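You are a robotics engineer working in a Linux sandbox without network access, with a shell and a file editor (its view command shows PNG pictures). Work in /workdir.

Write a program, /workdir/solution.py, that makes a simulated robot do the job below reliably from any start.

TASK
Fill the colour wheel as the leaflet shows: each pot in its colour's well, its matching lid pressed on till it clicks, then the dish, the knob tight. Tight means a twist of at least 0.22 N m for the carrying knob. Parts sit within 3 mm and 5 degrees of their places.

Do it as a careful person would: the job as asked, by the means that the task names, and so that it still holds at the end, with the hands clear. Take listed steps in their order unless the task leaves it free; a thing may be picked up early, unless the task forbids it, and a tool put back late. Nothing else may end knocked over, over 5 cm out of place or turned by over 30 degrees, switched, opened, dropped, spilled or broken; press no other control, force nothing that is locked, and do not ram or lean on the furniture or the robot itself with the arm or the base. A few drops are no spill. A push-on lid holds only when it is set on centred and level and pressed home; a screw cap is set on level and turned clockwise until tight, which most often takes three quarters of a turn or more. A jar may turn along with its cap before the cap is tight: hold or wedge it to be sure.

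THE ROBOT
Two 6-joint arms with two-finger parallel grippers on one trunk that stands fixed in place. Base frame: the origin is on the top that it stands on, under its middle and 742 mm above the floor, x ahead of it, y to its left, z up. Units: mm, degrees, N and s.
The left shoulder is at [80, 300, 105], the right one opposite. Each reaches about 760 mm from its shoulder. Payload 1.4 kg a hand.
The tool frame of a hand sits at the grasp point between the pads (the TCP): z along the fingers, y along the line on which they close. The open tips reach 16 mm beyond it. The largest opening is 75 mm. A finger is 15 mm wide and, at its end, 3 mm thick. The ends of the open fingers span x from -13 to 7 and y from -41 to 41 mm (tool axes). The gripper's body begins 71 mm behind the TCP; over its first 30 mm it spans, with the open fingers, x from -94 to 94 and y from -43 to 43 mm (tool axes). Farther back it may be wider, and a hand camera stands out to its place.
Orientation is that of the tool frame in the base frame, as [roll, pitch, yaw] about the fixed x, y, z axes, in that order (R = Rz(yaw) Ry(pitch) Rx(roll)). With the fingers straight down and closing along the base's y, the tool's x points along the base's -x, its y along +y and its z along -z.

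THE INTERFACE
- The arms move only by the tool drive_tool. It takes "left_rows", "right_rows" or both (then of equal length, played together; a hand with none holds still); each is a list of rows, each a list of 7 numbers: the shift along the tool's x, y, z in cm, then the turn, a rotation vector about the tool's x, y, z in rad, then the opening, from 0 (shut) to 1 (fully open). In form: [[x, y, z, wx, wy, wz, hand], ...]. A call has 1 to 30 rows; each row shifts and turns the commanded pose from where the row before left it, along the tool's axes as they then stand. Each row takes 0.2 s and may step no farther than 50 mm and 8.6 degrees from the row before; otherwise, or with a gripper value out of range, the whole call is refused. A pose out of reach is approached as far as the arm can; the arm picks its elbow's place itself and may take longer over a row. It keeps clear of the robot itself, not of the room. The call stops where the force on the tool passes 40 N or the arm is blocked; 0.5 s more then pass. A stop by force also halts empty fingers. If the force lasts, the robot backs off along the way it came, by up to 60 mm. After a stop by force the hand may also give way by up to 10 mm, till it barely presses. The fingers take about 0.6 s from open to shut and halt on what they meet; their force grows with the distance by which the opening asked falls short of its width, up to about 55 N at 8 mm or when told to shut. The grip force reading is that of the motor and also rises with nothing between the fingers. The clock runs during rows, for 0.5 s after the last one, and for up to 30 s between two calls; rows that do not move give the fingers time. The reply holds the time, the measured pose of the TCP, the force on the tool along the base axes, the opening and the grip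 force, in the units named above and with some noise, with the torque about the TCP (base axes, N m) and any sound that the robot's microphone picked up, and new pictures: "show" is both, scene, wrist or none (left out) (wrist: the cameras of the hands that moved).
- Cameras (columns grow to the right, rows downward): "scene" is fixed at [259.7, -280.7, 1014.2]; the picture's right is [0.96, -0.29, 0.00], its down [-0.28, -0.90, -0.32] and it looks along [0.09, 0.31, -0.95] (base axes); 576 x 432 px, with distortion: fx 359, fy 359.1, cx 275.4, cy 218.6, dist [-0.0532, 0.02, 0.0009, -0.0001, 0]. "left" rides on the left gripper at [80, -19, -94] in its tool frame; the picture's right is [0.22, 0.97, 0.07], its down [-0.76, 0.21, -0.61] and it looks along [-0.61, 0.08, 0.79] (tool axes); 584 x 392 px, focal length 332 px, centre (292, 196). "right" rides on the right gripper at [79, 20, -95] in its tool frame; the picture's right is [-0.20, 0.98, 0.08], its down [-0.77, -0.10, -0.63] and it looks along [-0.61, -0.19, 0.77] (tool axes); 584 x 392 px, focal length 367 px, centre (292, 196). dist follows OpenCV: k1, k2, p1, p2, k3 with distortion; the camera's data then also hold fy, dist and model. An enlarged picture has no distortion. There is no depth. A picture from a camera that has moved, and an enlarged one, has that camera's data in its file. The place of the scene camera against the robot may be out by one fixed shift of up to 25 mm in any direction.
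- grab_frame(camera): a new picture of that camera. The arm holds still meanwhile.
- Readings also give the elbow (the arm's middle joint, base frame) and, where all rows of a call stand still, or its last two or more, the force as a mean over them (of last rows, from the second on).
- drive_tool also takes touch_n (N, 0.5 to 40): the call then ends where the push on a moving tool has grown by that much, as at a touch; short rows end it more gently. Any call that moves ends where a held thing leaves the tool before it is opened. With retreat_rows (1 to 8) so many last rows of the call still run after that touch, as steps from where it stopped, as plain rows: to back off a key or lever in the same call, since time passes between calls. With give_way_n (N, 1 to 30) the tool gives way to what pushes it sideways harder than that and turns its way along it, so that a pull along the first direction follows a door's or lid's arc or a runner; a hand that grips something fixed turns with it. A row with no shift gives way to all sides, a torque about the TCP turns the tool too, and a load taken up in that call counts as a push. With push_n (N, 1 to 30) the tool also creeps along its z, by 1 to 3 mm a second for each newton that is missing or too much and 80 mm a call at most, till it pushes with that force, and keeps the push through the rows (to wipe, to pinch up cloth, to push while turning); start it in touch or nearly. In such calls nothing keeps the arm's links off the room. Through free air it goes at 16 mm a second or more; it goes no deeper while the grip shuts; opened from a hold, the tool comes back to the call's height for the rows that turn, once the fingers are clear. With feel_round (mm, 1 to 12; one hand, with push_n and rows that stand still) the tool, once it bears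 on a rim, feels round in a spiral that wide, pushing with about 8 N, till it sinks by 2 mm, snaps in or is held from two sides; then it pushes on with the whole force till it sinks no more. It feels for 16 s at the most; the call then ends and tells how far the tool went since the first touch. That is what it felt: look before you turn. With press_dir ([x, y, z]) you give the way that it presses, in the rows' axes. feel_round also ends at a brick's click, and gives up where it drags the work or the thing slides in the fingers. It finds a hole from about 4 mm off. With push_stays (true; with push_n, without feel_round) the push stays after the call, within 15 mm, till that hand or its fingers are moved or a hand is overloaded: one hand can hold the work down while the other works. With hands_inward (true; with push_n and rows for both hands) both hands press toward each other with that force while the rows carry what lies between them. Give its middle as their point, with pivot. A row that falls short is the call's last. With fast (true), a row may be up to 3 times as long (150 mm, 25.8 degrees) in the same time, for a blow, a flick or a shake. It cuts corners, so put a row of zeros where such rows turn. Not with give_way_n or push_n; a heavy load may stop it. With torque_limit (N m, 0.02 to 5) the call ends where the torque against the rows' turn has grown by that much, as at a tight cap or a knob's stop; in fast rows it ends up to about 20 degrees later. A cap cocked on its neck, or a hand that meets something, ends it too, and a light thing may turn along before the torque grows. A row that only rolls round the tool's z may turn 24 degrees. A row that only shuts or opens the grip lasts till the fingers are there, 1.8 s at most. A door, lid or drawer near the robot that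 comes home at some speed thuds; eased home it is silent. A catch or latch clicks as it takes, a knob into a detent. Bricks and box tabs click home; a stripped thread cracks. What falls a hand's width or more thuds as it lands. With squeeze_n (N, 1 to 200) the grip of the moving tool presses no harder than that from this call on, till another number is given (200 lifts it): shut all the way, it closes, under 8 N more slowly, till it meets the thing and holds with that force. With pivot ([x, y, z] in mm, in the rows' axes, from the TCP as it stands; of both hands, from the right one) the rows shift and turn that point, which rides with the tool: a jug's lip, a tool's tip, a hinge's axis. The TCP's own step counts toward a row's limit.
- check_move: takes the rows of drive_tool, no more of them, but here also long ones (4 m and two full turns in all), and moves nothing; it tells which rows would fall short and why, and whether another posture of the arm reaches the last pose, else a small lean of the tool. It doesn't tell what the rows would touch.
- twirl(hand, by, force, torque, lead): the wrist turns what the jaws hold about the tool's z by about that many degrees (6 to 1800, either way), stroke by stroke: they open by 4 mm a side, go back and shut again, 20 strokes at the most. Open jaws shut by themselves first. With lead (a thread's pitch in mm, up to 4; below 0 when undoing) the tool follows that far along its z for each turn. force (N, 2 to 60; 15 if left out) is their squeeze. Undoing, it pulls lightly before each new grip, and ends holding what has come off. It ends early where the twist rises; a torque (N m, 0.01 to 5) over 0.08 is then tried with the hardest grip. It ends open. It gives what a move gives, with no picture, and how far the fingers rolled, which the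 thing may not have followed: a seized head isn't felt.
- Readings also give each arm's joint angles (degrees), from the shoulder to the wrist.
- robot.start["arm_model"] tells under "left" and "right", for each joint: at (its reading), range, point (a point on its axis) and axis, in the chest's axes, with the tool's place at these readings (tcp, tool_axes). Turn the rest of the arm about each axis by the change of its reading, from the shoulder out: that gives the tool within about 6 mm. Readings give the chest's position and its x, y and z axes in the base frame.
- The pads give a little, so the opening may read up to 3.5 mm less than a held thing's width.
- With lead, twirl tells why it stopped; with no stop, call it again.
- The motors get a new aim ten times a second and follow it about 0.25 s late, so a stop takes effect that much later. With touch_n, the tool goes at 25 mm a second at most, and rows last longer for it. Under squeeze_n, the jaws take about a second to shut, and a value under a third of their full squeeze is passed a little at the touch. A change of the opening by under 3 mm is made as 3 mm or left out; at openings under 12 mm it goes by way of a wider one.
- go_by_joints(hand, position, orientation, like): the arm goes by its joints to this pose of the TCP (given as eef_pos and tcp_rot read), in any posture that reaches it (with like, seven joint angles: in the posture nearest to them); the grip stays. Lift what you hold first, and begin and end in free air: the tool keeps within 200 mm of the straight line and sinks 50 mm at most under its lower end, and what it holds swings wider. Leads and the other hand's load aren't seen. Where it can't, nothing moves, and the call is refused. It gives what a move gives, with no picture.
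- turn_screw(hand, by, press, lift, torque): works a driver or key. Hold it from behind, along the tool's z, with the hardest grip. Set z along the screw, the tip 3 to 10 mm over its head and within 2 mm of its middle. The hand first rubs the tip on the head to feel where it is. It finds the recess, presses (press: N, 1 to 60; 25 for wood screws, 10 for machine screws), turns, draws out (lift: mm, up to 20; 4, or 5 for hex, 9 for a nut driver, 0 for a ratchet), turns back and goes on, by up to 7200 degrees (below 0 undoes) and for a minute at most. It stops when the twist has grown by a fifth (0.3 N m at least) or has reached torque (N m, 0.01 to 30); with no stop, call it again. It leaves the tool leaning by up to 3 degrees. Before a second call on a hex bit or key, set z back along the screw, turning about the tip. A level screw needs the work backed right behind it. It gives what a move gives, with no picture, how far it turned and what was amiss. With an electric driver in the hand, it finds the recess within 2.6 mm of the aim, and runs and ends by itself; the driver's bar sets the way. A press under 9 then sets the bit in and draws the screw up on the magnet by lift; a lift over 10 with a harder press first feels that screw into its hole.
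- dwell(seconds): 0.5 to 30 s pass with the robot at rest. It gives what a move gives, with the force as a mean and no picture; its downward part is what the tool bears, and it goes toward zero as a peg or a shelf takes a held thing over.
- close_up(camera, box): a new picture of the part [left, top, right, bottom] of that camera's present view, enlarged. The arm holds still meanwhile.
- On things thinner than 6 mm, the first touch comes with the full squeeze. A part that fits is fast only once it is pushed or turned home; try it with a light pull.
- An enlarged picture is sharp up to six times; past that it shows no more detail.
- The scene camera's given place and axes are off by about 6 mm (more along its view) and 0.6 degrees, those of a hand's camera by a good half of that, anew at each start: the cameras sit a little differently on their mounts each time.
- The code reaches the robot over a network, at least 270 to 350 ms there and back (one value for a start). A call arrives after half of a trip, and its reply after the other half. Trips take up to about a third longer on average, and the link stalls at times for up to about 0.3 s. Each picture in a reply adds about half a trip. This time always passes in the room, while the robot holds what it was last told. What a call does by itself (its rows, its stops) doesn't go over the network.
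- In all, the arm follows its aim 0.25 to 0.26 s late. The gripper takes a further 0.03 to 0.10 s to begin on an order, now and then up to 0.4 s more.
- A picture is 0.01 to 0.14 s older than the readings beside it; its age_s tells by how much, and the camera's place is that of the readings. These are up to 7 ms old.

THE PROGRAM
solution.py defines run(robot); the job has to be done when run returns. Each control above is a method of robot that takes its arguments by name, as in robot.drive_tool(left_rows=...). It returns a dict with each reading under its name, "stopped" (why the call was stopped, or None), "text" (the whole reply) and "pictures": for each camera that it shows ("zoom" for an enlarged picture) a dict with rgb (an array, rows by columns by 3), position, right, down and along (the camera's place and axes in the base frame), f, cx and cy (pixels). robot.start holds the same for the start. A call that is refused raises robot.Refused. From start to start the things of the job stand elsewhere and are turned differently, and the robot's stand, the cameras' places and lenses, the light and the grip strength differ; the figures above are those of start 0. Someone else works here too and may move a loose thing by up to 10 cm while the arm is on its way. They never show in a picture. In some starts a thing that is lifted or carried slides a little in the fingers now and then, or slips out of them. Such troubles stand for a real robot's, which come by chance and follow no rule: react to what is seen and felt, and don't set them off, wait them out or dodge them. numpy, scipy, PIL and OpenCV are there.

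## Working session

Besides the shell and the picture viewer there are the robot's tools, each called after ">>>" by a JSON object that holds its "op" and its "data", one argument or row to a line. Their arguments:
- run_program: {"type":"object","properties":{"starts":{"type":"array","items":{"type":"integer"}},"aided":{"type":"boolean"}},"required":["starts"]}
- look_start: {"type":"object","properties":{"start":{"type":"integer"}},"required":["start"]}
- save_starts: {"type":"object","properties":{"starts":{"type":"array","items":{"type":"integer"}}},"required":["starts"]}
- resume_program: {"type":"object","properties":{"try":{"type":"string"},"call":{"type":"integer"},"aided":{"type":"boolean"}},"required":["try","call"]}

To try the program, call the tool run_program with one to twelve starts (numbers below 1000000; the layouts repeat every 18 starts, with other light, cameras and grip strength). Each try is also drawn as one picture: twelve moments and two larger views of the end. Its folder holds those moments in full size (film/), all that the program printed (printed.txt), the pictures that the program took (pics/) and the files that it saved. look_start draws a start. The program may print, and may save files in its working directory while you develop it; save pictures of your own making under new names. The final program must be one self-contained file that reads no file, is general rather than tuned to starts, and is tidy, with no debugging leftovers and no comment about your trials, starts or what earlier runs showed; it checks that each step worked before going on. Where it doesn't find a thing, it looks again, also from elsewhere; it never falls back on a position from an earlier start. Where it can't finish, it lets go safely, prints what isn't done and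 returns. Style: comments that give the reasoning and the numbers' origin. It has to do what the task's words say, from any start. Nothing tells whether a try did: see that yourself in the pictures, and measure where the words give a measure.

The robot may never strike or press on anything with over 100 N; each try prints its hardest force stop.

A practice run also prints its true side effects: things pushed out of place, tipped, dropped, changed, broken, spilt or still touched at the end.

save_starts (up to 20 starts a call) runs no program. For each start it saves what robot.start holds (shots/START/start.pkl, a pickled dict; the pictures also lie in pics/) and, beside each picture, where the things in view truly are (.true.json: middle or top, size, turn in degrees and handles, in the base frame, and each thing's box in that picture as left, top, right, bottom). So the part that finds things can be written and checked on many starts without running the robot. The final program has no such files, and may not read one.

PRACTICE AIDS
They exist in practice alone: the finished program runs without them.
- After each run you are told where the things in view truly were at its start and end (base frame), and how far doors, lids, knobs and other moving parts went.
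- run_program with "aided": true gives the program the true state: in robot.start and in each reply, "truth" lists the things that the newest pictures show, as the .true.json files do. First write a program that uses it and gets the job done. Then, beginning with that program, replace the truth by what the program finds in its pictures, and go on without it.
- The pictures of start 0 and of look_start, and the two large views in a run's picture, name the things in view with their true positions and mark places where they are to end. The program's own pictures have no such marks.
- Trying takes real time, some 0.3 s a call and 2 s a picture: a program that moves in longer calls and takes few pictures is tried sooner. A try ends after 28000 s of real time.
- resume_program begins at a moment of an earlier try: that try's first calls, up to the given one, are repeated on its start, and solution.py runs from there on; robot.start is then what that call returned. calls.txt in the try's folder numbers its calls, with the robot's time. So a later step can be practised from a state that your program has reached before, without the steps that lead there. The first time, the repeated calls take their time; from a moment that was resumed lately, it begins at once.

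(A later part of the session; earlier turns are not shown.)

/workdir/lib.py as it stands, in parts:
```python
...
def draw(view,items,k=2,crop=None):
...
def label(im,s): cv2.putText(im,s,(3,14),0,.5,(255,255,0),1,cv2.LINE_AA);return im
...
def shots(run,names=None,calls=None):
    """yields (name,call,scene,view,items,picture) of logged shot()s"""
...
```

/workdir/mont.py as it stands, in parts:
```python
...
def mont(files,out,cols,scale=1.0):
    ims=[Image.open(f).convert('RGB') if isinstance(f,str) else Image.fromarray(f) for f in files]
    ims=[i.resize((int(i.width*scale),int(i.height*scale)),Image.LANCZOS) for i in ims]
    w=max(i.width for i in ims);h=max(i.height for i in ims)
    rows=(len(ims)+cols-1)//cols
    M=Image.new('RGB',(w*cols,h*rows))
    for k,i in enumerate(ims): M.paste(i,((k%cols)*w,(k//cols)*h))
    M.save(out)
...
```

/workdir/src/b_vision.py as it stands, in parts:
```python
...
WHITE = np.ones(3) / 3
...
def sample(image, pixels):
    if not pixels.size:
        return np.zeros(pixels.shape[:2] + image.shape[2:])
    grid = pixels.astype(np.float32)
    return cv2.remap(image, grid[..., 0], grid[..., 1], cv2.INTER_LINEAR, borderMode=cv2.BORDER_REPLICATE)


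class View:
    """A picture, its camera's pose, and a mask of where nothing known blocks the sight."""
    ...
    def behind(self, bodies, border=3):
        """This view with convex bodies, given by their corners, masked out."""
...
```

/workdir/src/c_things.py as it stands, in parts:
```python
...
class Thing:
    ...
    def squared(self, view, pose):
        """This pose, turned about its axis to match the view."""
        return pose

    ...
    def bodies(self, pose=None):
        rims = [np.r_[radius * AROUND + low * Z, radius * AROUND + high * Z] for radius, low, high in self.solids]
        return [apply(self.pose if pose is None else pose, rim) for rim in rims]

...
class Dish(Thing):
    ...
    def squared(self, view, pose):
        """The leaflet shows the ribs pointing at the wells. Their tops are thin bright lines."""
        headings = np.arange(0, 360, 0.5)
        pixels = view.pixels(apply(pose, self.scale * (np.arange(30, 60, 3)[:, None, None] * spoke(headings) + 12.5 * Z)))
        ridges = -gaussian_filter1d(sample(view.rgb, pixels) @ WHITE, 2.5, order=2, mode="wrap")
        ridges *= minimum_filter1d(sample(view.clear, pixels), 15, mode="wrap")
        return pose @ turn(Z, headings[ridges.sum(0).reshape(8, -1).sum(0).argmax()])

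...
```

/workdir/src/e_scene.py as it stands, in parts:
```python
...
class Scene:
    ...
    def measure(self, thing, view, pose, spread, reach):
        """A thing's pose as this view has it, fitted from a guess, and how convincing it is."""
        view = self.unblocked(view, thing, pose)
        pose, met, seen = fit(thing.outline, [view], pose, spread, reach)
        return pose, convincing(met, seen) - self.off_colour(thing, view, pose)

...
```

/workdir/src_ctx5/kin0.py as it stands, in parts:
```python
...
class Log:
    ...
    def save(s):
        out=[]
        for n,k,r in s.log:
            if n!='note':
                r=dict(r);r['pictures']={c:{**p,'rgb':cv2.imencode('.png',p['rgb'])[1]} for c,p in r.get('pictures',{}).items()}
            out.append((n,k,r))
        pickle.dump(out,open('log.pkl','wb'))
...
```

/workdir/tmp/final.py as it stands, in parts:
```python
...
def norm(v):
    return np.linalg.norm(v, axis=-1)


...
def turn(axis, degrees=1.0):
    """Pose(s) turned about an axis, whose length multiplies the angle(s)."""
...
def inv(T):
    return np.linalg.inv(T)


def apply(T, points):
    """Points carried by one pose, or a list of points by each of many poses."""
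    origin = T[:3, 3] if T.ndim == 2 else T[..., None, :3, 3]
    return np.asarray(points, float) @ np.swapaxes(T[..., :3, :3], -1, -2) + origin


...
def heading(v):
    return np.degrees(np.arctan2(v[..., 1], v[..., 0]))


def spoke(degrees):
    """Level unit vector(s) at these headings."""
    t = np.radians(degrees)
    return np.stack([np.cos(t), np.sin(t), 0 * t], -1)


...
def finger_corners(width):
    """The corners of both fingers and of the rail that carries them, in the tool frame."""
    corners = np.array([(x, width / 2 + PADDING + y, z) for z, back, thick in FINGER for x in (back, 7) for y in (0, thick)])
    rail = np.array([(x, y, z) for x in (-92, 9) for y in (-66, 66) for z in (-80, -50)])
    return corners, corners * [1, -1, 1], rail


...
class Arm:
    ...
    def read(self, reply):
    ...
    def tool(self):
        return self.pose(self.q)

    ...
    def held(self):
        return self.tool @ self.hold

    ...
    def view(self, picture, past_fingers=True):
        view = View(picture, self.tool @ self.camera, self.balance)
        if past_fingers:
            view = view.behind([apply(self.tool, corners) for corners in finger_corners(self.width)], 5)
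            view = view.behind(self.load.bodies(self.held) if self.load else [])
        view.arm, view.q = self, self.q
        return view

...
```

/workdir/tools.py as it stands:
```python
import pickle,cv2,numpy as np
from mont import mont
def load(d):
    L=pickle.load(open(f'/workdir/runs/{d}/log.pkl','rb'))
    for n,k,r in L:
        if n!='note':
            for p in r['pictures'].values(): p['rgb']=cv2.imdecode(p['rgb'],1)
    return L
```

```bash
cd /workdir && cat > tmp/m1.py <<'E'
from PIL import Image, ImageDraw
import glob
fs=sorted(glob.glob('runs/05[123]_start*/film.png'))
W=Image.new('RGB',(6*330,3*300))
for k,f in enumerate(fs):
    im=Image.open(f).crop((150,620,590,1000)).resize((330,285))
    ImageDraw.Draw(im).text((3,3),f[5:17],fill='red')
    W.paste(im,(k%6*330,k//6*300))
W.save('tmp/a.png')
E
./py tmp/m1.py; tail -5 runs/053_start233/calls.txt | cut -c1-300; ls runs/053_start233/pics | tail -6
```

```text
586 1532.8 s drive_tool
587 1533.9 s drive_tool
588 1541.3 s drive_tool
589 1542.3 s drive_tool
590 1547.2 s drive_tool
634_left.json
634_left.png
645_left.json
645_left.png
647_left.json
647_left.png
```

View /workdir/tmp/a.png

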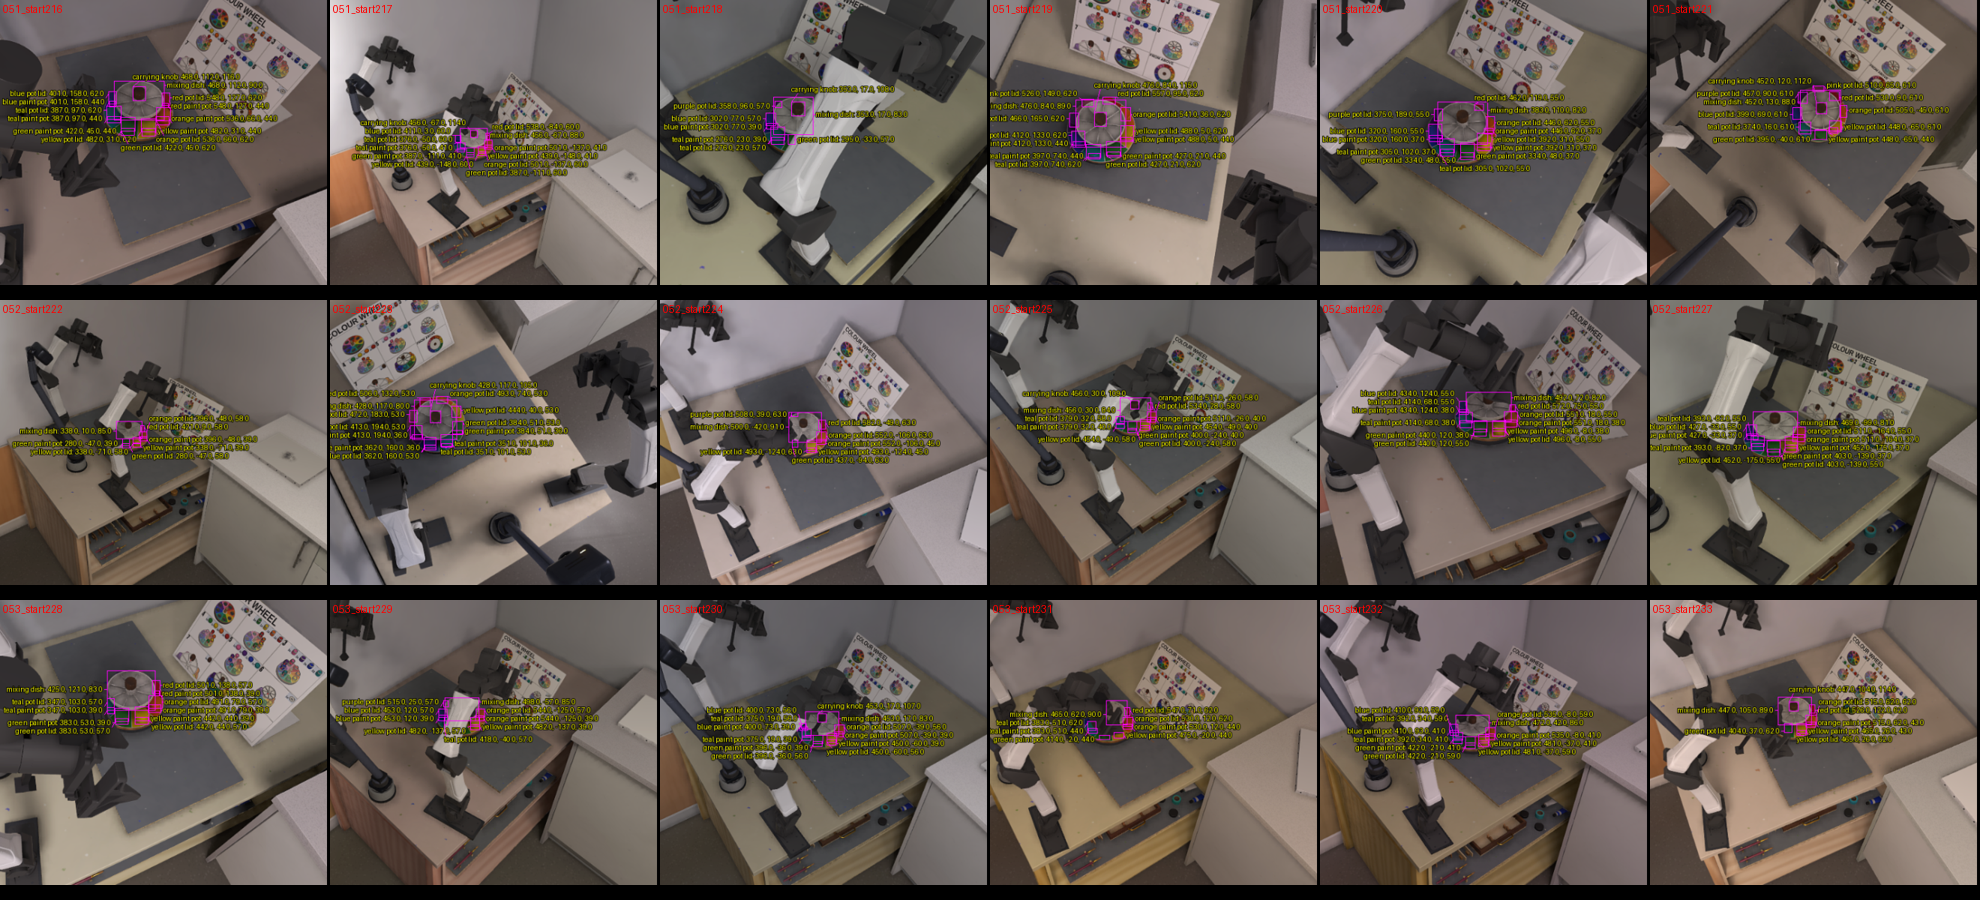

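```bash
cd /workdir && cat > tmp/m2.py <<'E'
from PIL import Image, ImageDraw
import glob
ds=sorted(glob.glob('runs/05[123]_start*'))
W=Image.new('RGB',(5*390,4*262))
for k,d in enumerate(ds):
    f=sorted(glob.glob(d+'/pics/*.png'))[-1]
    im=Image.open(f).resize((390,262))
    ImageDraw.Draw(im).text((3,3),f[5:],fill='red')
    W.paste(im,(k%5*390,k//5*262))
W.save('tmp/a.png')
E
./py tmp/m2.py; cat tmp/s70.py; cat show.py
```

```text
import glob,re,numpy as np
np.set_printoptions(precision=1,suppress=True)
def vec(l): return np.array(re.search(r'[a-z] +\[([-\d. e+]+)\]',l).group(1).split(),float)
for f in sorted(glob.glob('runs/04[4-9]_*/notes.txt')):
    L=open(f).read().split('\n');k=[i for i,l in enumerate(L) if 'take dish' in l]
    if not k: continue
    out=[];n=0
    for l in L[k[0]:]:
        if ' peck ' in l: n+=1;p=vec(l)
        if 'aside' in l: out.append('sh'+l.split()[-2])
        if ' wheel [' in l:
            if n: out.append(f'n={n} in{p[:2]}');n=0
            out.append(f'W{vec(l)[[0,1,2,5]]}')
        if 'check dish' in l: break
    print(f[14:17],re.sub(r' +',' ',' '.join(out)))
# ./py show.py run names(comma|all) calls(a-b,c|all) [zoom crop cols]
from lib import *
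run,names,calls=sys.argv[1:4];k,crop,cols=[float(x) for x in sys.argv[4:7]] or (1,0,3)
calls=None if calls=='all' else [c for r in calls.split(',') for c in range(int(r.split('-')[0]),int(r.split('-')[-1])+1)]
o=[label(draw(v,it,k,(it[-1][0].middle(it[-1][1]),int(crop)) if crop else None),f'{c} {n}') for n,c,S,v,it,p in shots(run,None if names=='all' else names.split(','),calls)]
mont(o[:30],'tmp/a.png',int(cols))
```

View /workdir/tmp/a.png

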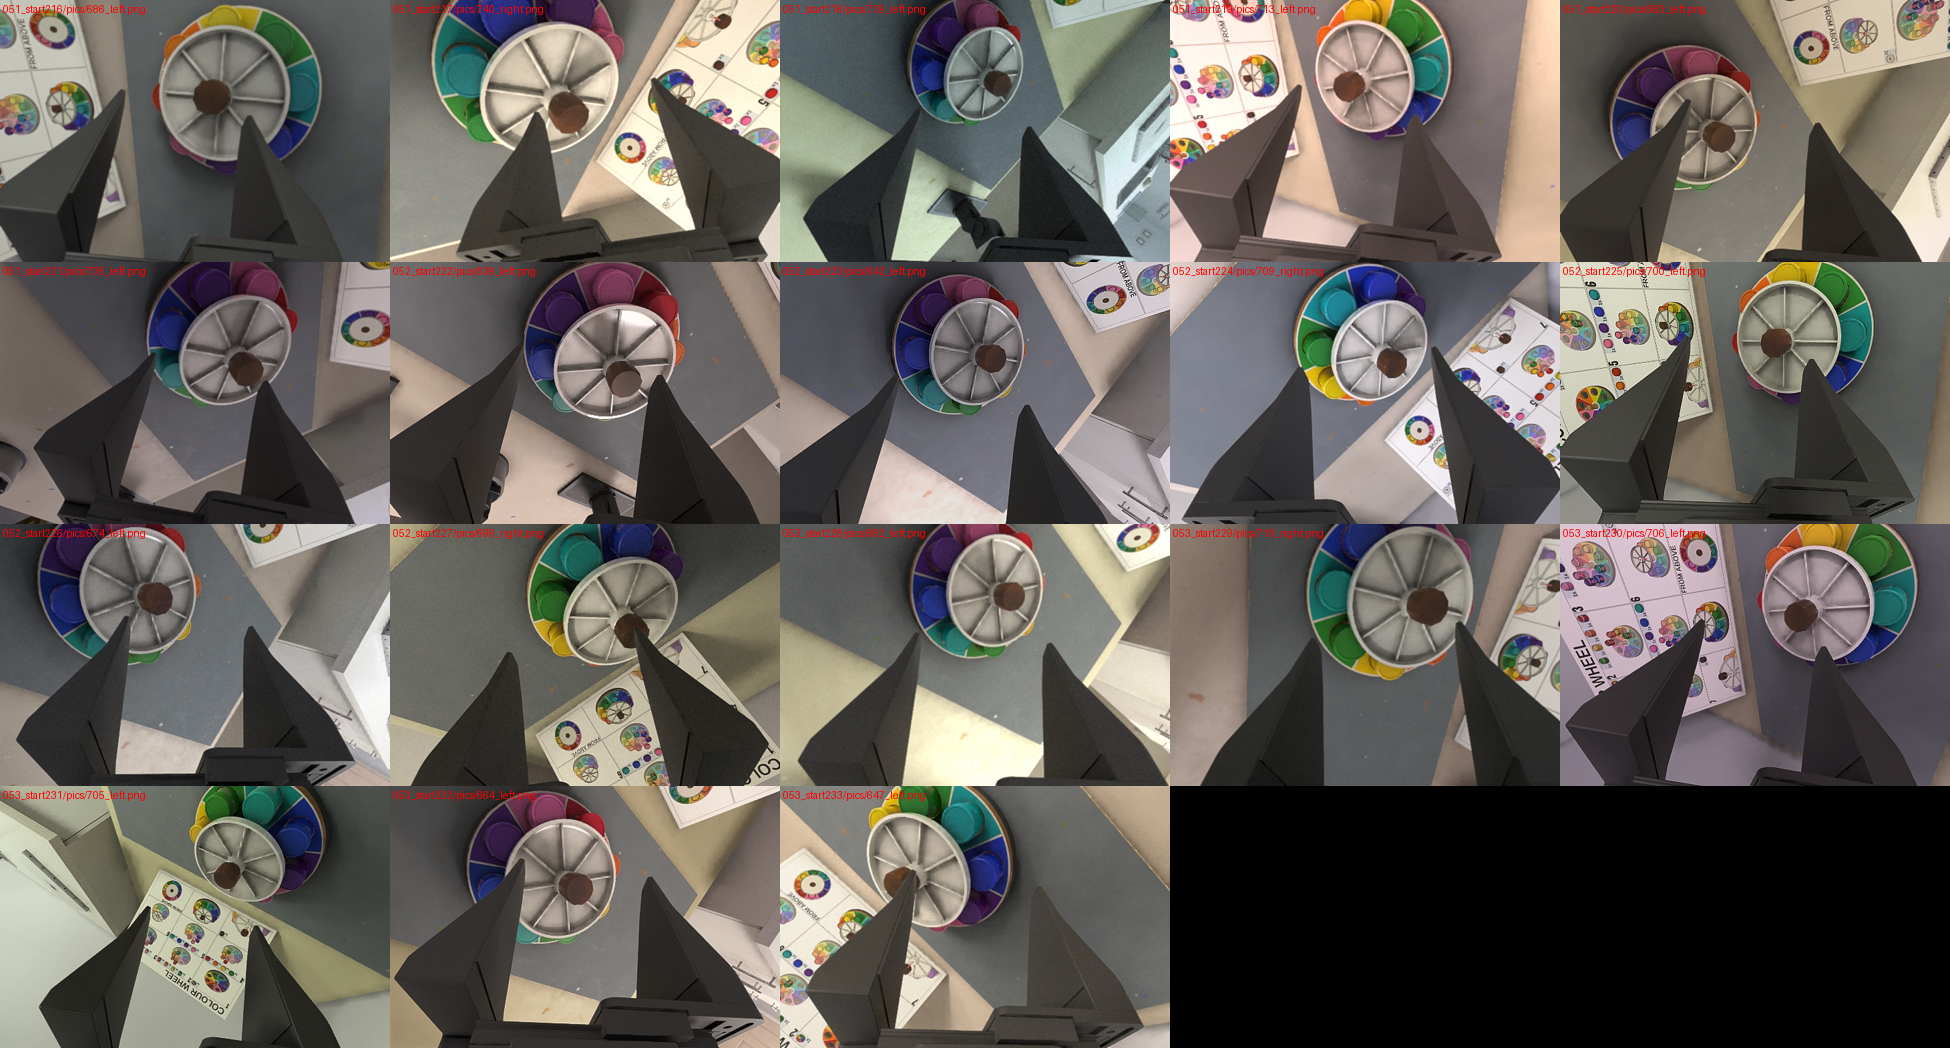

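```bash
cd /workdir && grep -n "shot(" src/[a-z]_*.py && cat > tmp/s80.py <<'E'
from lib import *
import sys
from multiprocessing import Pool
def w(x): return (x+22.5)%45-22.5
def one(run):
    N=open(f'runs/{run}/notes.txt').read().split('\n')
    k=[int(l[1:].split()[0]) for l in N if 'take dish' in l]
    if not k: return run
    out=[]
    for n,c,S,v,it,p in shots(run,None,range(k[0],2000)):
        d=S.dish
        if v.arm.load is d and n=='hold':
            out.append(f'h{w(heading(v.arm.held[:3,0])-heading(S.wheel.pose[:3,0])):.0f}')
        elif d.home and n=='wheel':
            vv=v.arm.view(p)
            if S.knob.pose is not None: vv=vv.behind(S.knob.bodies())
            pose,m=S.measure(d,vv,d.pose,[4,4,2,1,1,1],5)
            q=d.squared(vv,pose)
            out.append(('k' if v.arm.load is S.knob else '')+f'{w(heading(q[:3,0])-heading(S.wheel.pose[:3,0])):.0f}')
    return run+' '+' '.join(out)
runs=[d.split('/')[-1] for a in sys.argv[1:] for d in sorted(glob.glob(f'runs/{a}*'))]
with Pool(4) as P:
    for r in P.map(one,runs): print(r)
E
./py tmp/s80.py 048 050
```

```text
src/g_survey.py:90:    snapshot("survey", scene, views)
src/g_survey.py:105:        shot("wheel", view, [(t, t.pose) for t in together[::-1]])
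src/g_survey.py:120:    shot("check", scene.unblocked(view, thing, pose), [(thing, pose)])
src/g_survey.py:152:        snapshot("search", scene, views)
src/h_skills.py:27:    shot("hold", view, [(arm.load, hold)])
src/h_skills.py:38:            shot("hover", view, [(t, t.pose) for t in scene.standing_about()])
src/h_skills.py:100:        shot("base", scene.unblocked(view, base, pose), [(base, pose)])
048_start190 h-12 h-0 h-0 h0 h0 h0 h1 h1 h1 h1 h13 h13 h-0 h-1 h-1 h-1 h-2 h-0 h0 h-0 h-1 h0 h0 h0 h-0 h-0 h0 h-0 h0 h1 h1 h0 h-0 h0 h0 h0 h-0 h1 h1 h1 h1 h1 h0 -4 1 k-3 k2 k-4 k2 k-4 k-4 k2 k2 3 3 4 3 3 3 3 4 3 3 3 3 3 3 3 4 3 3 1
048_start191 h-15 h1 h-0 h0 h-0 h0 h-0 h0 h-0 h0 h5 2 0 k-2 k3 k3 k3 k-3 -3 -3 -3 -3 -3 -4 -3 -3 -4 -3 -4 -3 -4 -4 3 -4 -4 -4 -4 3 1
048_start193 h-22 h-12 h10 h1 h1 h-10 h-10 h10 h10 h10 h11 h1 h1 h0 h1 h1 h-10 h1 h1 h1 h0 h0 h0 h0 h0 h-0 h0 h0 h1 h0 h0 h-1 h-0 h-1 h-1 h0 h0 h-0 h-0 h-0 h0 h0 h0 h-1 h-0 h0 h0 h0 h0 h1 h1 h1 h1 h0 h0 h1 h0 h0 h0 h1 h-0 h-0 h0 h-0 h-0 h-1 h-0 h-1 h0 h0 h-0 h0 h0 h-0 h0 h-0 h0 h-0 h0 h-0 h-1 h-0 h-0 h-0 h1 h1 h1 h1 h0 h0 h0 h-0 h-0 h-0 h0 h0 h0 h0 h1 h1 h1 h-0 h-1 h-1 h0 h0 h-0 h-0 h-0 h-0 h-0 h-0 h-1 h-1 h-1 h-1 h-0 h-0 h0 h0 h1 h-0 h-0 h-1 h-1 h-1 h-1 h-1 h-1 h-0 h-1 h-1 h-1 h-1 h-0 h0 h-1 h-0 h-0 h0 h0 h-0 h0 h0 h-0 h0 h-0 h-0 h-1 h0 h1 h1 h1 h0 h0 h-0 h0 h0 h0 h0 h0 h1 h0 h1 h-0 h0 h0 h0 h0 h1 h1 h1 h0 h0 h0 h0 h0 h0 h0 h1 h1 h1 h1 h-0 h-0 h0 h-0 h-0 h1 h0 h0 h0 h0 h1 h0 h0 h-0 h0 h-0 h-0 h1 h1 h1 h0 h0 h0 h0 h0 h0 h0 h1 h1 h0 h0 h0 h-0 h-0 h0 h1 h1 h0 h1 h0 h0 h0 h0 h0 h-0 h0 h0 h1 h1 h1 h-10 h12 h0 h-0 h-0 h-1 h-1 h-0 h-12 h-1 h-0 h-0 h-1 h-1 h-1 h-0 h-0 h-0 h-0 h-0 h-0 h-0 h-0 h-0 h-0 h0 h-1 -9 -6 k-10 k-9 k-9 k-9 k-9 k-9 k-9 k-9 k-9 k-9 -2 -10 -10 -2 -10 -10 -10 -2 -2 -10 -1 -1 -1 -1 -0 -11 -1 -11 -9 -4
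048_start194 h-20 h-11 h-0 h13 h13 h13 h14 h-0 h-1 h-14 h-1 h-14 h-14 h-14 h-13 -11 -9 k-10 k-10 k-10 k-10 k-10 k-11 k-11 k-11 -3 -11 -3 -2 -2 -2 -11 -2 -11 -2 -2 -11 -2 -11 -2 -10 -10 -7
048_start196 h17 h-2 h-1 h0 h0 h0 h0 h-0 -6 -5 k-6 k-2 k-7 k-2 k-2 k-2 k-7 k-2 k-2 k-2 k-2 -1 -0 -1 -1 -1 -1 -0 -0 -0 -0 -0 -0 -0 -0 -1 -0 -0 -0 -0 -7 -5 -5
048_start197 h17 h21 h-20 h-19 h-19 h-19 h1 5 12 k9 k10 k8 k8 k11 13 13 13 13 13 13 13 13 13 13 13 13 13 9 9
048_start200 h14 h6 h1 h-7 h-7 h-0 -6 -6 k-4 k-2 k-2 k-2 -1 -1 -1 -1 -1 -1 -1 -1 -1 -1 -1 -1 -1 -1 -1 -4 -3
048_start203 h-12 h-5 h-0 h0 h1 h1 h0 h0 h0 h0 h0 h0 h0 h0 h0 h-1 h-0 h-0 h-0 h-0 h11 h11 h-1 h-1 h-2 h-2 h-2 h-2 h-2 h-2 h-1 h-1 h-1 h-1 -11 -8 k-10 k-12 k-12 k-12 k-12 k-12 k-12 -5 -5 -14 -14 -5 -5 -15 -14 -5 -14 -4 -5 -14 -14 -14 -14 -5 -14 -14 -14 -12 -8
050_start204 h-12 h-0 h-0 h0 h-0 h2 -3 0 k-0 k-1 k-1 k2 k-1 k-1 k3 k-1 k-1 k-1 k-1 k-1 k-1 k3 k-1 k-1 k-1 k-1 k-1 3 3 3 3 4 3 3 3 3 3 3 3 4 -1 0
050_start205 h-21 h10 h-1 h-0 h0 h0 h0 h1 h1 h0 h-0 h-17 h-17 h-17 h16 h16 h-0 h17 h-17 h-17 h-17 -14 -8 k-7 k-7 k-7 k-11 k-7 k-11 k-7 -7 -7 -7 -7 -7 -7 -7 -7 -7 -7 -7 -7 -7 -7 -12 -7 -7 -7 -10
050_start207 h10 h0 h0 h-0 h-0 h-0 -8 -4 k-6 k-1 k-6 k-1 k-1 k-6 k-1 -2 -2 -2 -2 -2 -2 -2 -2 -2 -2 -2 -2 -2 -1 -1 -2 -6 -3
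050_start209 h-15 h1 h-5 h-0 h0 h0 h0 h0 h-0 h5 h5 h1 h-5 h0 h0 h-4 -3 1 k-4 k2 k-3 k3 -3 -4 -3 -3 -4 -4 -4 -4 -4 -4 -4 -4 -4 -4 -4 -4 -4 -4 -4 -2 2
050_start210 h12 h-7 h-1 h-0 h-0 h-22 h-22 h3 h4 h3 h4 h4 h4 h4 h4 h-2 h-1 h-1 h-6 h5 h6 h6 h1 h4 h4 h-14 11 17 k16 k20 k20 20 19 20 19 20 20 20 20 20 20 20 19 20 19 20 20 19 20 20 16 18
050_start212 h-20 h0 h-13 h4 h4 h4 h4 h4 4 7 k6 k4 k5 k11 k10 k5 k5 k4 11 11 2 10 11 10 11 10 10 11 10 10 10 10 10 10 6 7
```

```bash
cd /workdir && cat > tmp/s81.py <<'E'
from lib import *
import sys
o=[]
for run in ['048_start190','048_start194','048_start197','050_start205','050_start210','048_start203']:
    N=open(f'runs/{run}/notes.txt').read().split('\n')
    k=[int(l[1:].split()[0]) for l in N if 'take dish' in l]
    H=[x for x in shots(run,['hold'],range(k[0],k[0]+60)) if x[3].arm.load is x[2].dish]
    n,c,S,v,it,p=H[min(4,len(H)-1)]
    im=draw(v,it,1.5)
    o.append(label(im,f'{run} {c}'))
mont(o,'tmp/a.png',2)
E
./py tmp/s81.py
```

```text
(no output)
```

View /workdir/tmp/a.png

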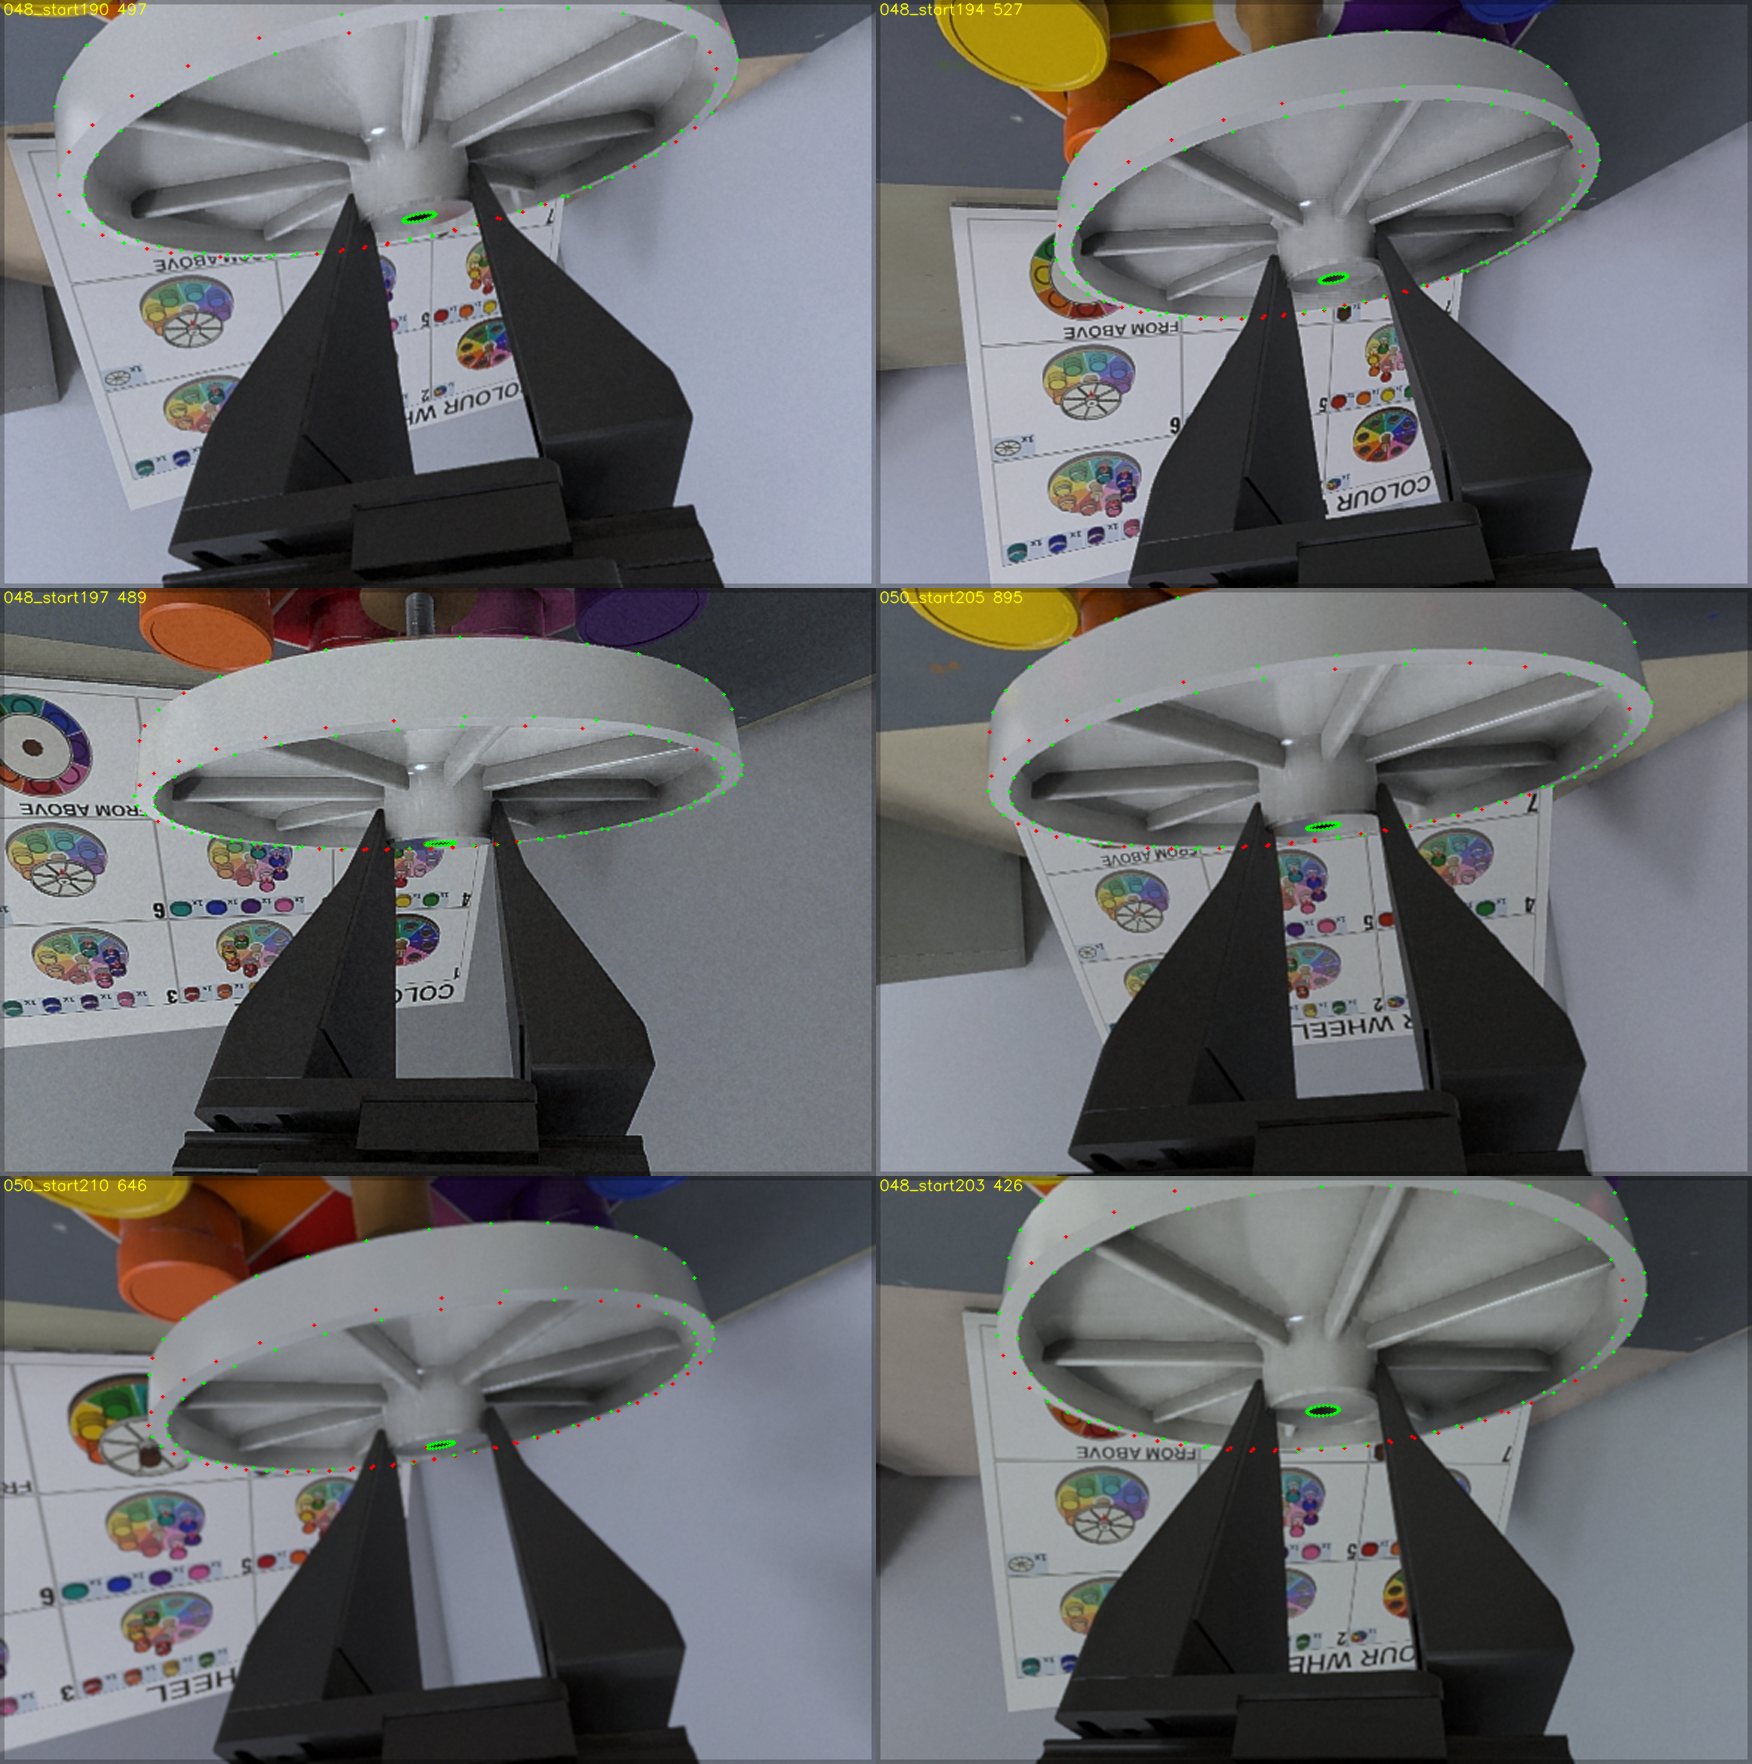

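```bash
cd /workdir && cat > tmp/s82.py <<'E'
# collect dish views -> tmp/dishviews.pkl
from lib import *
import sys,json
from multiprocessing import Pool
def one(run):
    N=open(f'runs/{run}/notes.txt').read().split('\n')
    k=[int(l[1:].split()[0]) for l in N if 'take dish' in l]
    if not k: return []
    out=[];nh=0;nk=0
    for n,c,S,v,it,p in shots(run,None,range(k[0]-2,2000)):
        d=S.dish;a=v.arm
        def add(kind,vv,pose,world):
            vv=copy.copy(vv);vv.arm=None
            out.append(dict(run=run,call=c,kind=kind,view=vv.__dict__|dict(rgb=vv.rgb.astype('f2'),clear=vv.clear.astype('u1')),pose=pose,world=world,scale=d.scale,wheel=S.wheel.pose,stand=S.stand))
        if n=='hover' and d.pose is not None and not d.home and norm(d.pose[:3,3]-v.eye)<250:
            add('hover',a.view(p),d.pose,d.pose)
        elif a.load is d and n=='hold':
            nh+=1
            if nh<=14: add('hold',v.behind(finger_corners(a.width),5),it[0][1],a.tool@it[0][1])
        elif d.home and n=='wheel':
            nk+=1
            if nk>2 and nk%6: continue
            vv=a.view(p)
            if S.knob.pose is not None: vv=vv.behind(S.knob.bodies())
            pose,m=S.measure(d,vv,d.pose,[4,4,2,1,1,1],5)
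            add('home',vv,pose,pose)
    return out
runs=[d.split('/')[-1] for a in sys.argv[1:] for d in sorted(glob.glob(f'runs/{a}*'))]
with Pool(4) as P: R=sum(P.map(one,runs),[])
pickle.dump(R,open('tmp/dishviews.pkl','wb'));print(len(R))
E
./py tmp/s82.py 044 047 048 050
cat > tmp/s83.py <<'E'
from lib import *
R=pickle.load(open('tmp/dishviews.pkl','rb'))
def mk(r):
    v=View.__new__(View);v.__dict__.update(r['view']);v.rgb=v.rgb.astype('f4');v.clear=v.clear.astype('f4');return v
H=np.arange(6,15,.5)
def resp(v,pose,s,h,sig=2.5):
    headings = np.arange(0, 360, 0.5)
    pixels = v.pixels(apply(pose, s * (np.arange(30, 60, 3)[:, None, None] * spoke(headings) + h * Z)))
    ridges = -gaussian_filter1d(sample(v.rgb, pixels) @ WHITE, sig, order=2, mode="wrap")
    ridges *= minimum_filter1d(sample(v.clear, pixels), 15, mode="wrap")
    return ridges.sum(0).reshape(8, -1).sum(0)
print(H)
for sig in (2.5,4):
  for kind in ('hover','hold','home'):
    M=[]
    for r in R:
        if r['kind']==kind:
            v=mk(r);m=np.array([resp(v,r['pose'],r['scale'],h,sig).max() for h in H]);M.append(m/m.max())
    M=np.array(M);print(sig,kind,len(M),M.mean(0),np.percentile(H[M.argmax(1)],[10,50,90]))
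E
./py tmp/s83.py
```

```text
447
[ 6.   6.5  7.   7.5  8.   8.5  9.   9.5 10.  10.5 11.  11.5 12.  12.5 13.  13.5 14.  14.5]
2.5 hover 26 [0.19 0.17 0.12 0.18 0.28 0.37 0.48 0.76 1.   0.9  0.6  0.4  0.33 0.29 0.25 0.23 0.22 0.22] [10. 10. 10.]
2.5 hold 265 [0.21 0.22 0.21 0.21 0.27 0.34 0.43 0.55 0.94 0.83 0.43 0.35 0.33 0.31 0.3  0.31 0.31 0.3 ] [10.  10.  10.5]
2.5 home 156 [0.21 0.21 0.21 0.25 0.31 0.39 0.52 0.77 0.98 0.92 0.66 0.43 0.35 0.32 0.29 0.27 0.25 0.24] [10.  10.  10.5]
4 hover 26 [0.22 0.19 0.13 0.14 0.23 0.35 0.53 0.79 0.99 0.95 0.71 0.49 0.4  0.35 0.31 0.28 0.25 0.24] [10.  10.  10.5]
4 hold 265 [0.25 0.26 0.23 0.2  0.27 0.35 0.44 0.6  0.93 0.89 0.52 0.39 0.34 0.31 0.3  0.28 0.27 0.27] [10.  10.  10.5]
4 home 156 [0.22 0.21 0.19 0.21 0.28 0.41 0.59 0.81 0.97 0.95 0.75 0.54 0.42 0.36 0.33 0.31 0.29 0.27] [10.  10.  10.5]
```

```bash
cd /workdir && cat > tmp/s84.py <<'E'
from lib import *
import json
R=pickle.load(open('tmp/dishviews.pkl','rb'))
def mk(r):
    v=View.__new__(View);v.__dict__.update(r['view']);v.rgb=v.rgb.astype('f4');v.clear=v.clear.astype('f4');return v
def w(x): return (x+22.5)%45-22.5
def resp(v,pose,s,h,sig=4):
    headings = np.arange(0, 360, 0.5)
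    pixels = v.pixels(apply(pose, s * (np.arange(30, 60, 3)[:, None, None] * spoke(headings) + h * Z)))
    ridges = -gaussian_filter1d(sample(v.rgb, pixels) @ WHITE, sig, order=2, mode="wrap")
    ridges *= minimum_filter1d(sample(v.clear, pixels), 15, mode="wrap")
    return ridges.sum(0).reshape(8, -1).sum(0)
def true_yaw(L):
    for f in glob.glob(f'shots/{L}/pics/*.true.json'):
        d=json.load(open(f))
        for t in (d if isinstance(d,list) else d.get('things',d)):
            if t['name']=='mixing dish': return t['yaw']
    return np.nan
import sys
sig=float(sys.argv[1])
for run in sorted({r['run'] for r in R}):
    out=[];ty=true_yaw(int(run.split('start')[1])%18)
    for r in R:
        if r['run']!=run: continue
        v=mk(r);m=resp(v,r['pose'],r['scale'],10.2,sig);a=m.argmax()/2
        if r['kind']=='hover': out.append(f"err{w(heading((inv(r['stand'])@r['world']@turn(Z,a))[:3,0])-ty):.0f}")
        if r['kind']=='hold': out.append(f"h{w(heading(inv(r['pose']@turn(Z,a))[:3,1])):.0f}");last=w(heading((inv(r['wheel'])@r['world']@turn(Z,a))[:3,0]))
        if r['kind']=='home':
            if last is not None: out.append(f'[{last:.0f}]');last=None
            out.append(f"{w(heading((inv(r['wheel'])@r['world']@turn(Z,a))[:3,0])):.0f}")
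    print(run,' '.join(out))
E
./py tmp/s84.py 2.5; ./py tmp/s84.py 4
```

```text
044_start184 err1 h-5 h-5 h-5 h-5 h-5 h-5 h-5 h-5 h-5 h-5 h-5 h-5 h-5 h-5 err-17 [-4] -5 -4 -4 -3 -3 -3 -3 -4 -4
044_start185 err1 h16 h16 h16 h16 h16 h16 h16 h16 h16 h16 h16 h16 h16 h16 [6] 6 5 5 5 5 5 5
044_start187 err1 h22 h22 h22 h22 h22 h22 h22 h21 h20 h21 h21 h18 h19 h14 [-11] -16 -16 -15 -16 -16 -16
044_start192 err-1 h-7 h-7 h-7 h-7 h-7 h-7 h-7 h-7 h-7 h-7 h-7 h-7 h-7 h-7 [12] 10 11 10 10 9 10
047_start180 err4 h-12 h-17 h-17 h-17 h-12 h-17 h-4 h-21 h9 h9 h-7 [2] 9 9 9 9 9 10 9 9
047_start181 err2 h7 h8 h7 h7 h7 h8 [-0] 1 1 0 -0 0 0 0
047_start186 err1 h10 h11 h11 h11 h11 h11 [-0] -1 -1 -0 -0 -1 -1
047_start188 err-0 h-21 h-21 h-21 h-21 h-21 h-21 h-21 h-21 h-21 h-21 h-21 h-21 h-21 h-21 [4] 3 3 2 3 3 2 2
047_start189 err2 h-6 h-6 h-6 h-6 h-6 h-7 h-7 h-7 h-7 h-7 h-7 [-6] -6 -6 -6 -6 -7 -7 -6
047_start195 err-2 h-9 h-9 h-9 h-9 h-9 h-9 h-5 h16 h-15 h-14 h-12 [-16] 17 18 19 17 17 17
048_start190 err0 h15 h15 h15 h15 h15 h15 h15 h9 h5 h1 h9 h9 h9 h9 [-0] 0 -1 -1 -0 -0 -0
048_start191 err2 h14 h15 h15 h15 h14 h14 h14 h14 h14 h14 h15 [-0] 0 0 -0 0 0 -0
048_start193 err-1 h-8 h-9 h-9 h-9 h-9 h-9 h-9 h-9 h-9 h-9 h-9 h-9 h-9 h-9 err21 [-4] -7 -6 -6 -6 -5 -5 -6
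048_start194 err-2 h-19 h-19 h-19 h-19 h-19 h-19 h-19 h-19 h-19 h-20 h-20 h-20 h-20 h-20 [-7] -8 -8 -7 -6 -7 -6
048_start196 err2 h-12 h-10 h-10 h-11 h-10 h-10 h-10 h-10 [-5] -4 -4 -4 -4 -5 -5 -5
048_start197 err-1 h18 h18 h18 h18 h18 h18 h18 [10] 9 10 10 10 10
048_start200 err-2 h-18 h-18 h-18 h-18 h-18 h-18 [-4] -4 -3 -3 -4 -4
048_start203 err1 h16 h21 h20 h20 h20 h20 h21 h21 h21 h21 h21 h21 h21 h21 [5] -7 -8 -8 -9 -9 -9 -9
050_start204 err1 h11 h12 h12 h12 h12 h11 [1] -1 1 1 1 1 1 1 1
050_start205 err0 h22 h18 h18 h18 h18 h18 h18 h18 h18 h18 h18 h18 h18 h18 [-8] -9 -10 -9 -9 -9 -9
050_start207 err4 h-6 h-6 h-6 h-6 h-6 h-6 [-5] -5 -4 -4 -5 -5 -4
050_start209 err1 h14 h14 h14 h14 h14 h14 h14 h14 h14 h14 h14 h14 h14 h14 [-0] -0 0 -1 -0 -1 0
050_start210 err-2 h-7 h-7 h-7 h-7 h-7 h17 h16 h13 h13 h8 h13 h13 h13 h9 [4] 17 18 17 17 17 17
050_start212 err-2 h-19 h-19 h-19 h-19 h-19 h-19 h-19 h-19 [7] 8 7 8 7 6 6
044_start184 err1 h-5 h-5 h-5 h-5 h-5 h-5 h-5 h-5 h-5 h-5 h-5 h-5 h-5 h-5 err-17 [-4] -5 -4 -4 -3 -3 -3 -3 -4 -4
044_start185 err1 h16 h16 h16 h16 h16 h16 h16 h16 h16 h16 h16 h16 h16 h16 [6] 6 5 5 5 5 5 5
044_start187 err1 h22 h22 h22 h22 h22 h22 h22 h21 h21 h21 h21 h18 h19 h14 [-10] -17 -16 -15 -16 -16 -16
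044_start192 err-1 h-7 h-7 h-7 h-7 h-7 h-7 h-7 h-7 h-7 h-7 h-7 h-7 h-7 h-7 [12] 10 11 10 10 9 10
047_start180 err4 h-13 h-16 h-17 h-17 h-17 h-16 h-4 h-21 h-19 h-19 h-7 [2] 8 9 9 9 9 10 10 9
047_start181 err2 h7 h7 h7 h7 h7 h7 [0] 1 1 0 -0 0 0 0
047_start186 err1 h10 h11 h11 h11 h11 h11 [-0] -1 -1 -0 -0 -1 -0
047_start188 err-0 h-21 h-21 h-21 h-21 h-21 h-21 h-21 h-21 h-21 h-21 h-21 h-21 h-21 h-21 [5] 3 3 2 3 3 2 1
047_start189 err2 h-6 h-6 h-6 h-6 h-6 h-7 h-7 h-7 h-7 h-7 h-7 [-6] -6 -6 -6 -6 -7 -7 -6
047_start195 err-2 h-9 h-9 h-9 h-9 h-9 h-9 h-5 h17 h-15 h-14 h-12 [-16] 17 18 19 17 17 17
048_start190 err0 h15 h15 h15 h15 h15 h15 h15 h9 h4 h2 h10 h10 h10 h10 [-1] 0 -1 -1 -0 -0 -0
048_start191 err2 h14 h14 h14 h14 h14 h14 h14 h14 h14 h14 h15 [-0] 0 0 0 0 -0 -0
048_start193 err-1 h-8 h-9 h-9 h-9 h-9 h-9 h-9 h-9 h-9 h-9 h-9 h-9 h-9 h-9 err21 [-4] -7 -6 -6 -5 -6 -5 -6
048_start194 err-2 h-19 h-19 h-19 h-19 h-19 h-19 h-19 h-19 h-19 h-20 h-20 h-20 h-20 h-20 [-7] -8 -8 -7 -6 -6 -6
048_start196 err2 h-12 h-10 h-10 h-10 h-10 h-10 h-10 h-10 [-5] -4 -4 -4 -4 -5 -5 -5
048_start197 err-1 h18 h18 h18 h18 h18 h18 h18 [10] 9 10 10 10 10
048_start200 err-3 h-18 h-18 h-18 h-18 h-18 h-18 [-4] -4 -3 -3 -3 -3
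048_start203 err1 h16 h21 h20 h20 h20 h20 h21 h21 h21 h21 h21 h21 h21 h21 [5] -7 -8 -8 -9 -9 -9 -9
050_start204 err1 h11 h12 h12 h12 h12 h11 [1] -1 1 1 1 1 1 1 1
050_start205 err-0 h-22 h19 h19 h19 h19 h19 h19 h19 h18 h18 h18 h18 h18 h18 [-8] -9 -9 -9 -9 -9 -9
050_start207 err4 h-6 h-6 h-6 h-6 h-6 h-6 [-5] -5 -4 -4 -4 -5 -4
050_start209 err1 h14 h14 h14 h14 h14 h14 h14 h14 h14 h14 h14 h14 h14 h14 [-0] -0 0 -0 -0 -1 -0
050_start210 err-2 h-7 h-7 h-7 h-7 h-7 h17 h-9 h13 h13 h12 h13 h13 h13 h9 [4] 16 18 17 17 17 17
050_start212 err-2 h-19 h-19 h-19 h-19 h-19 h-19 h-19 h-19 [7] 8 7 8 7 6 6
```

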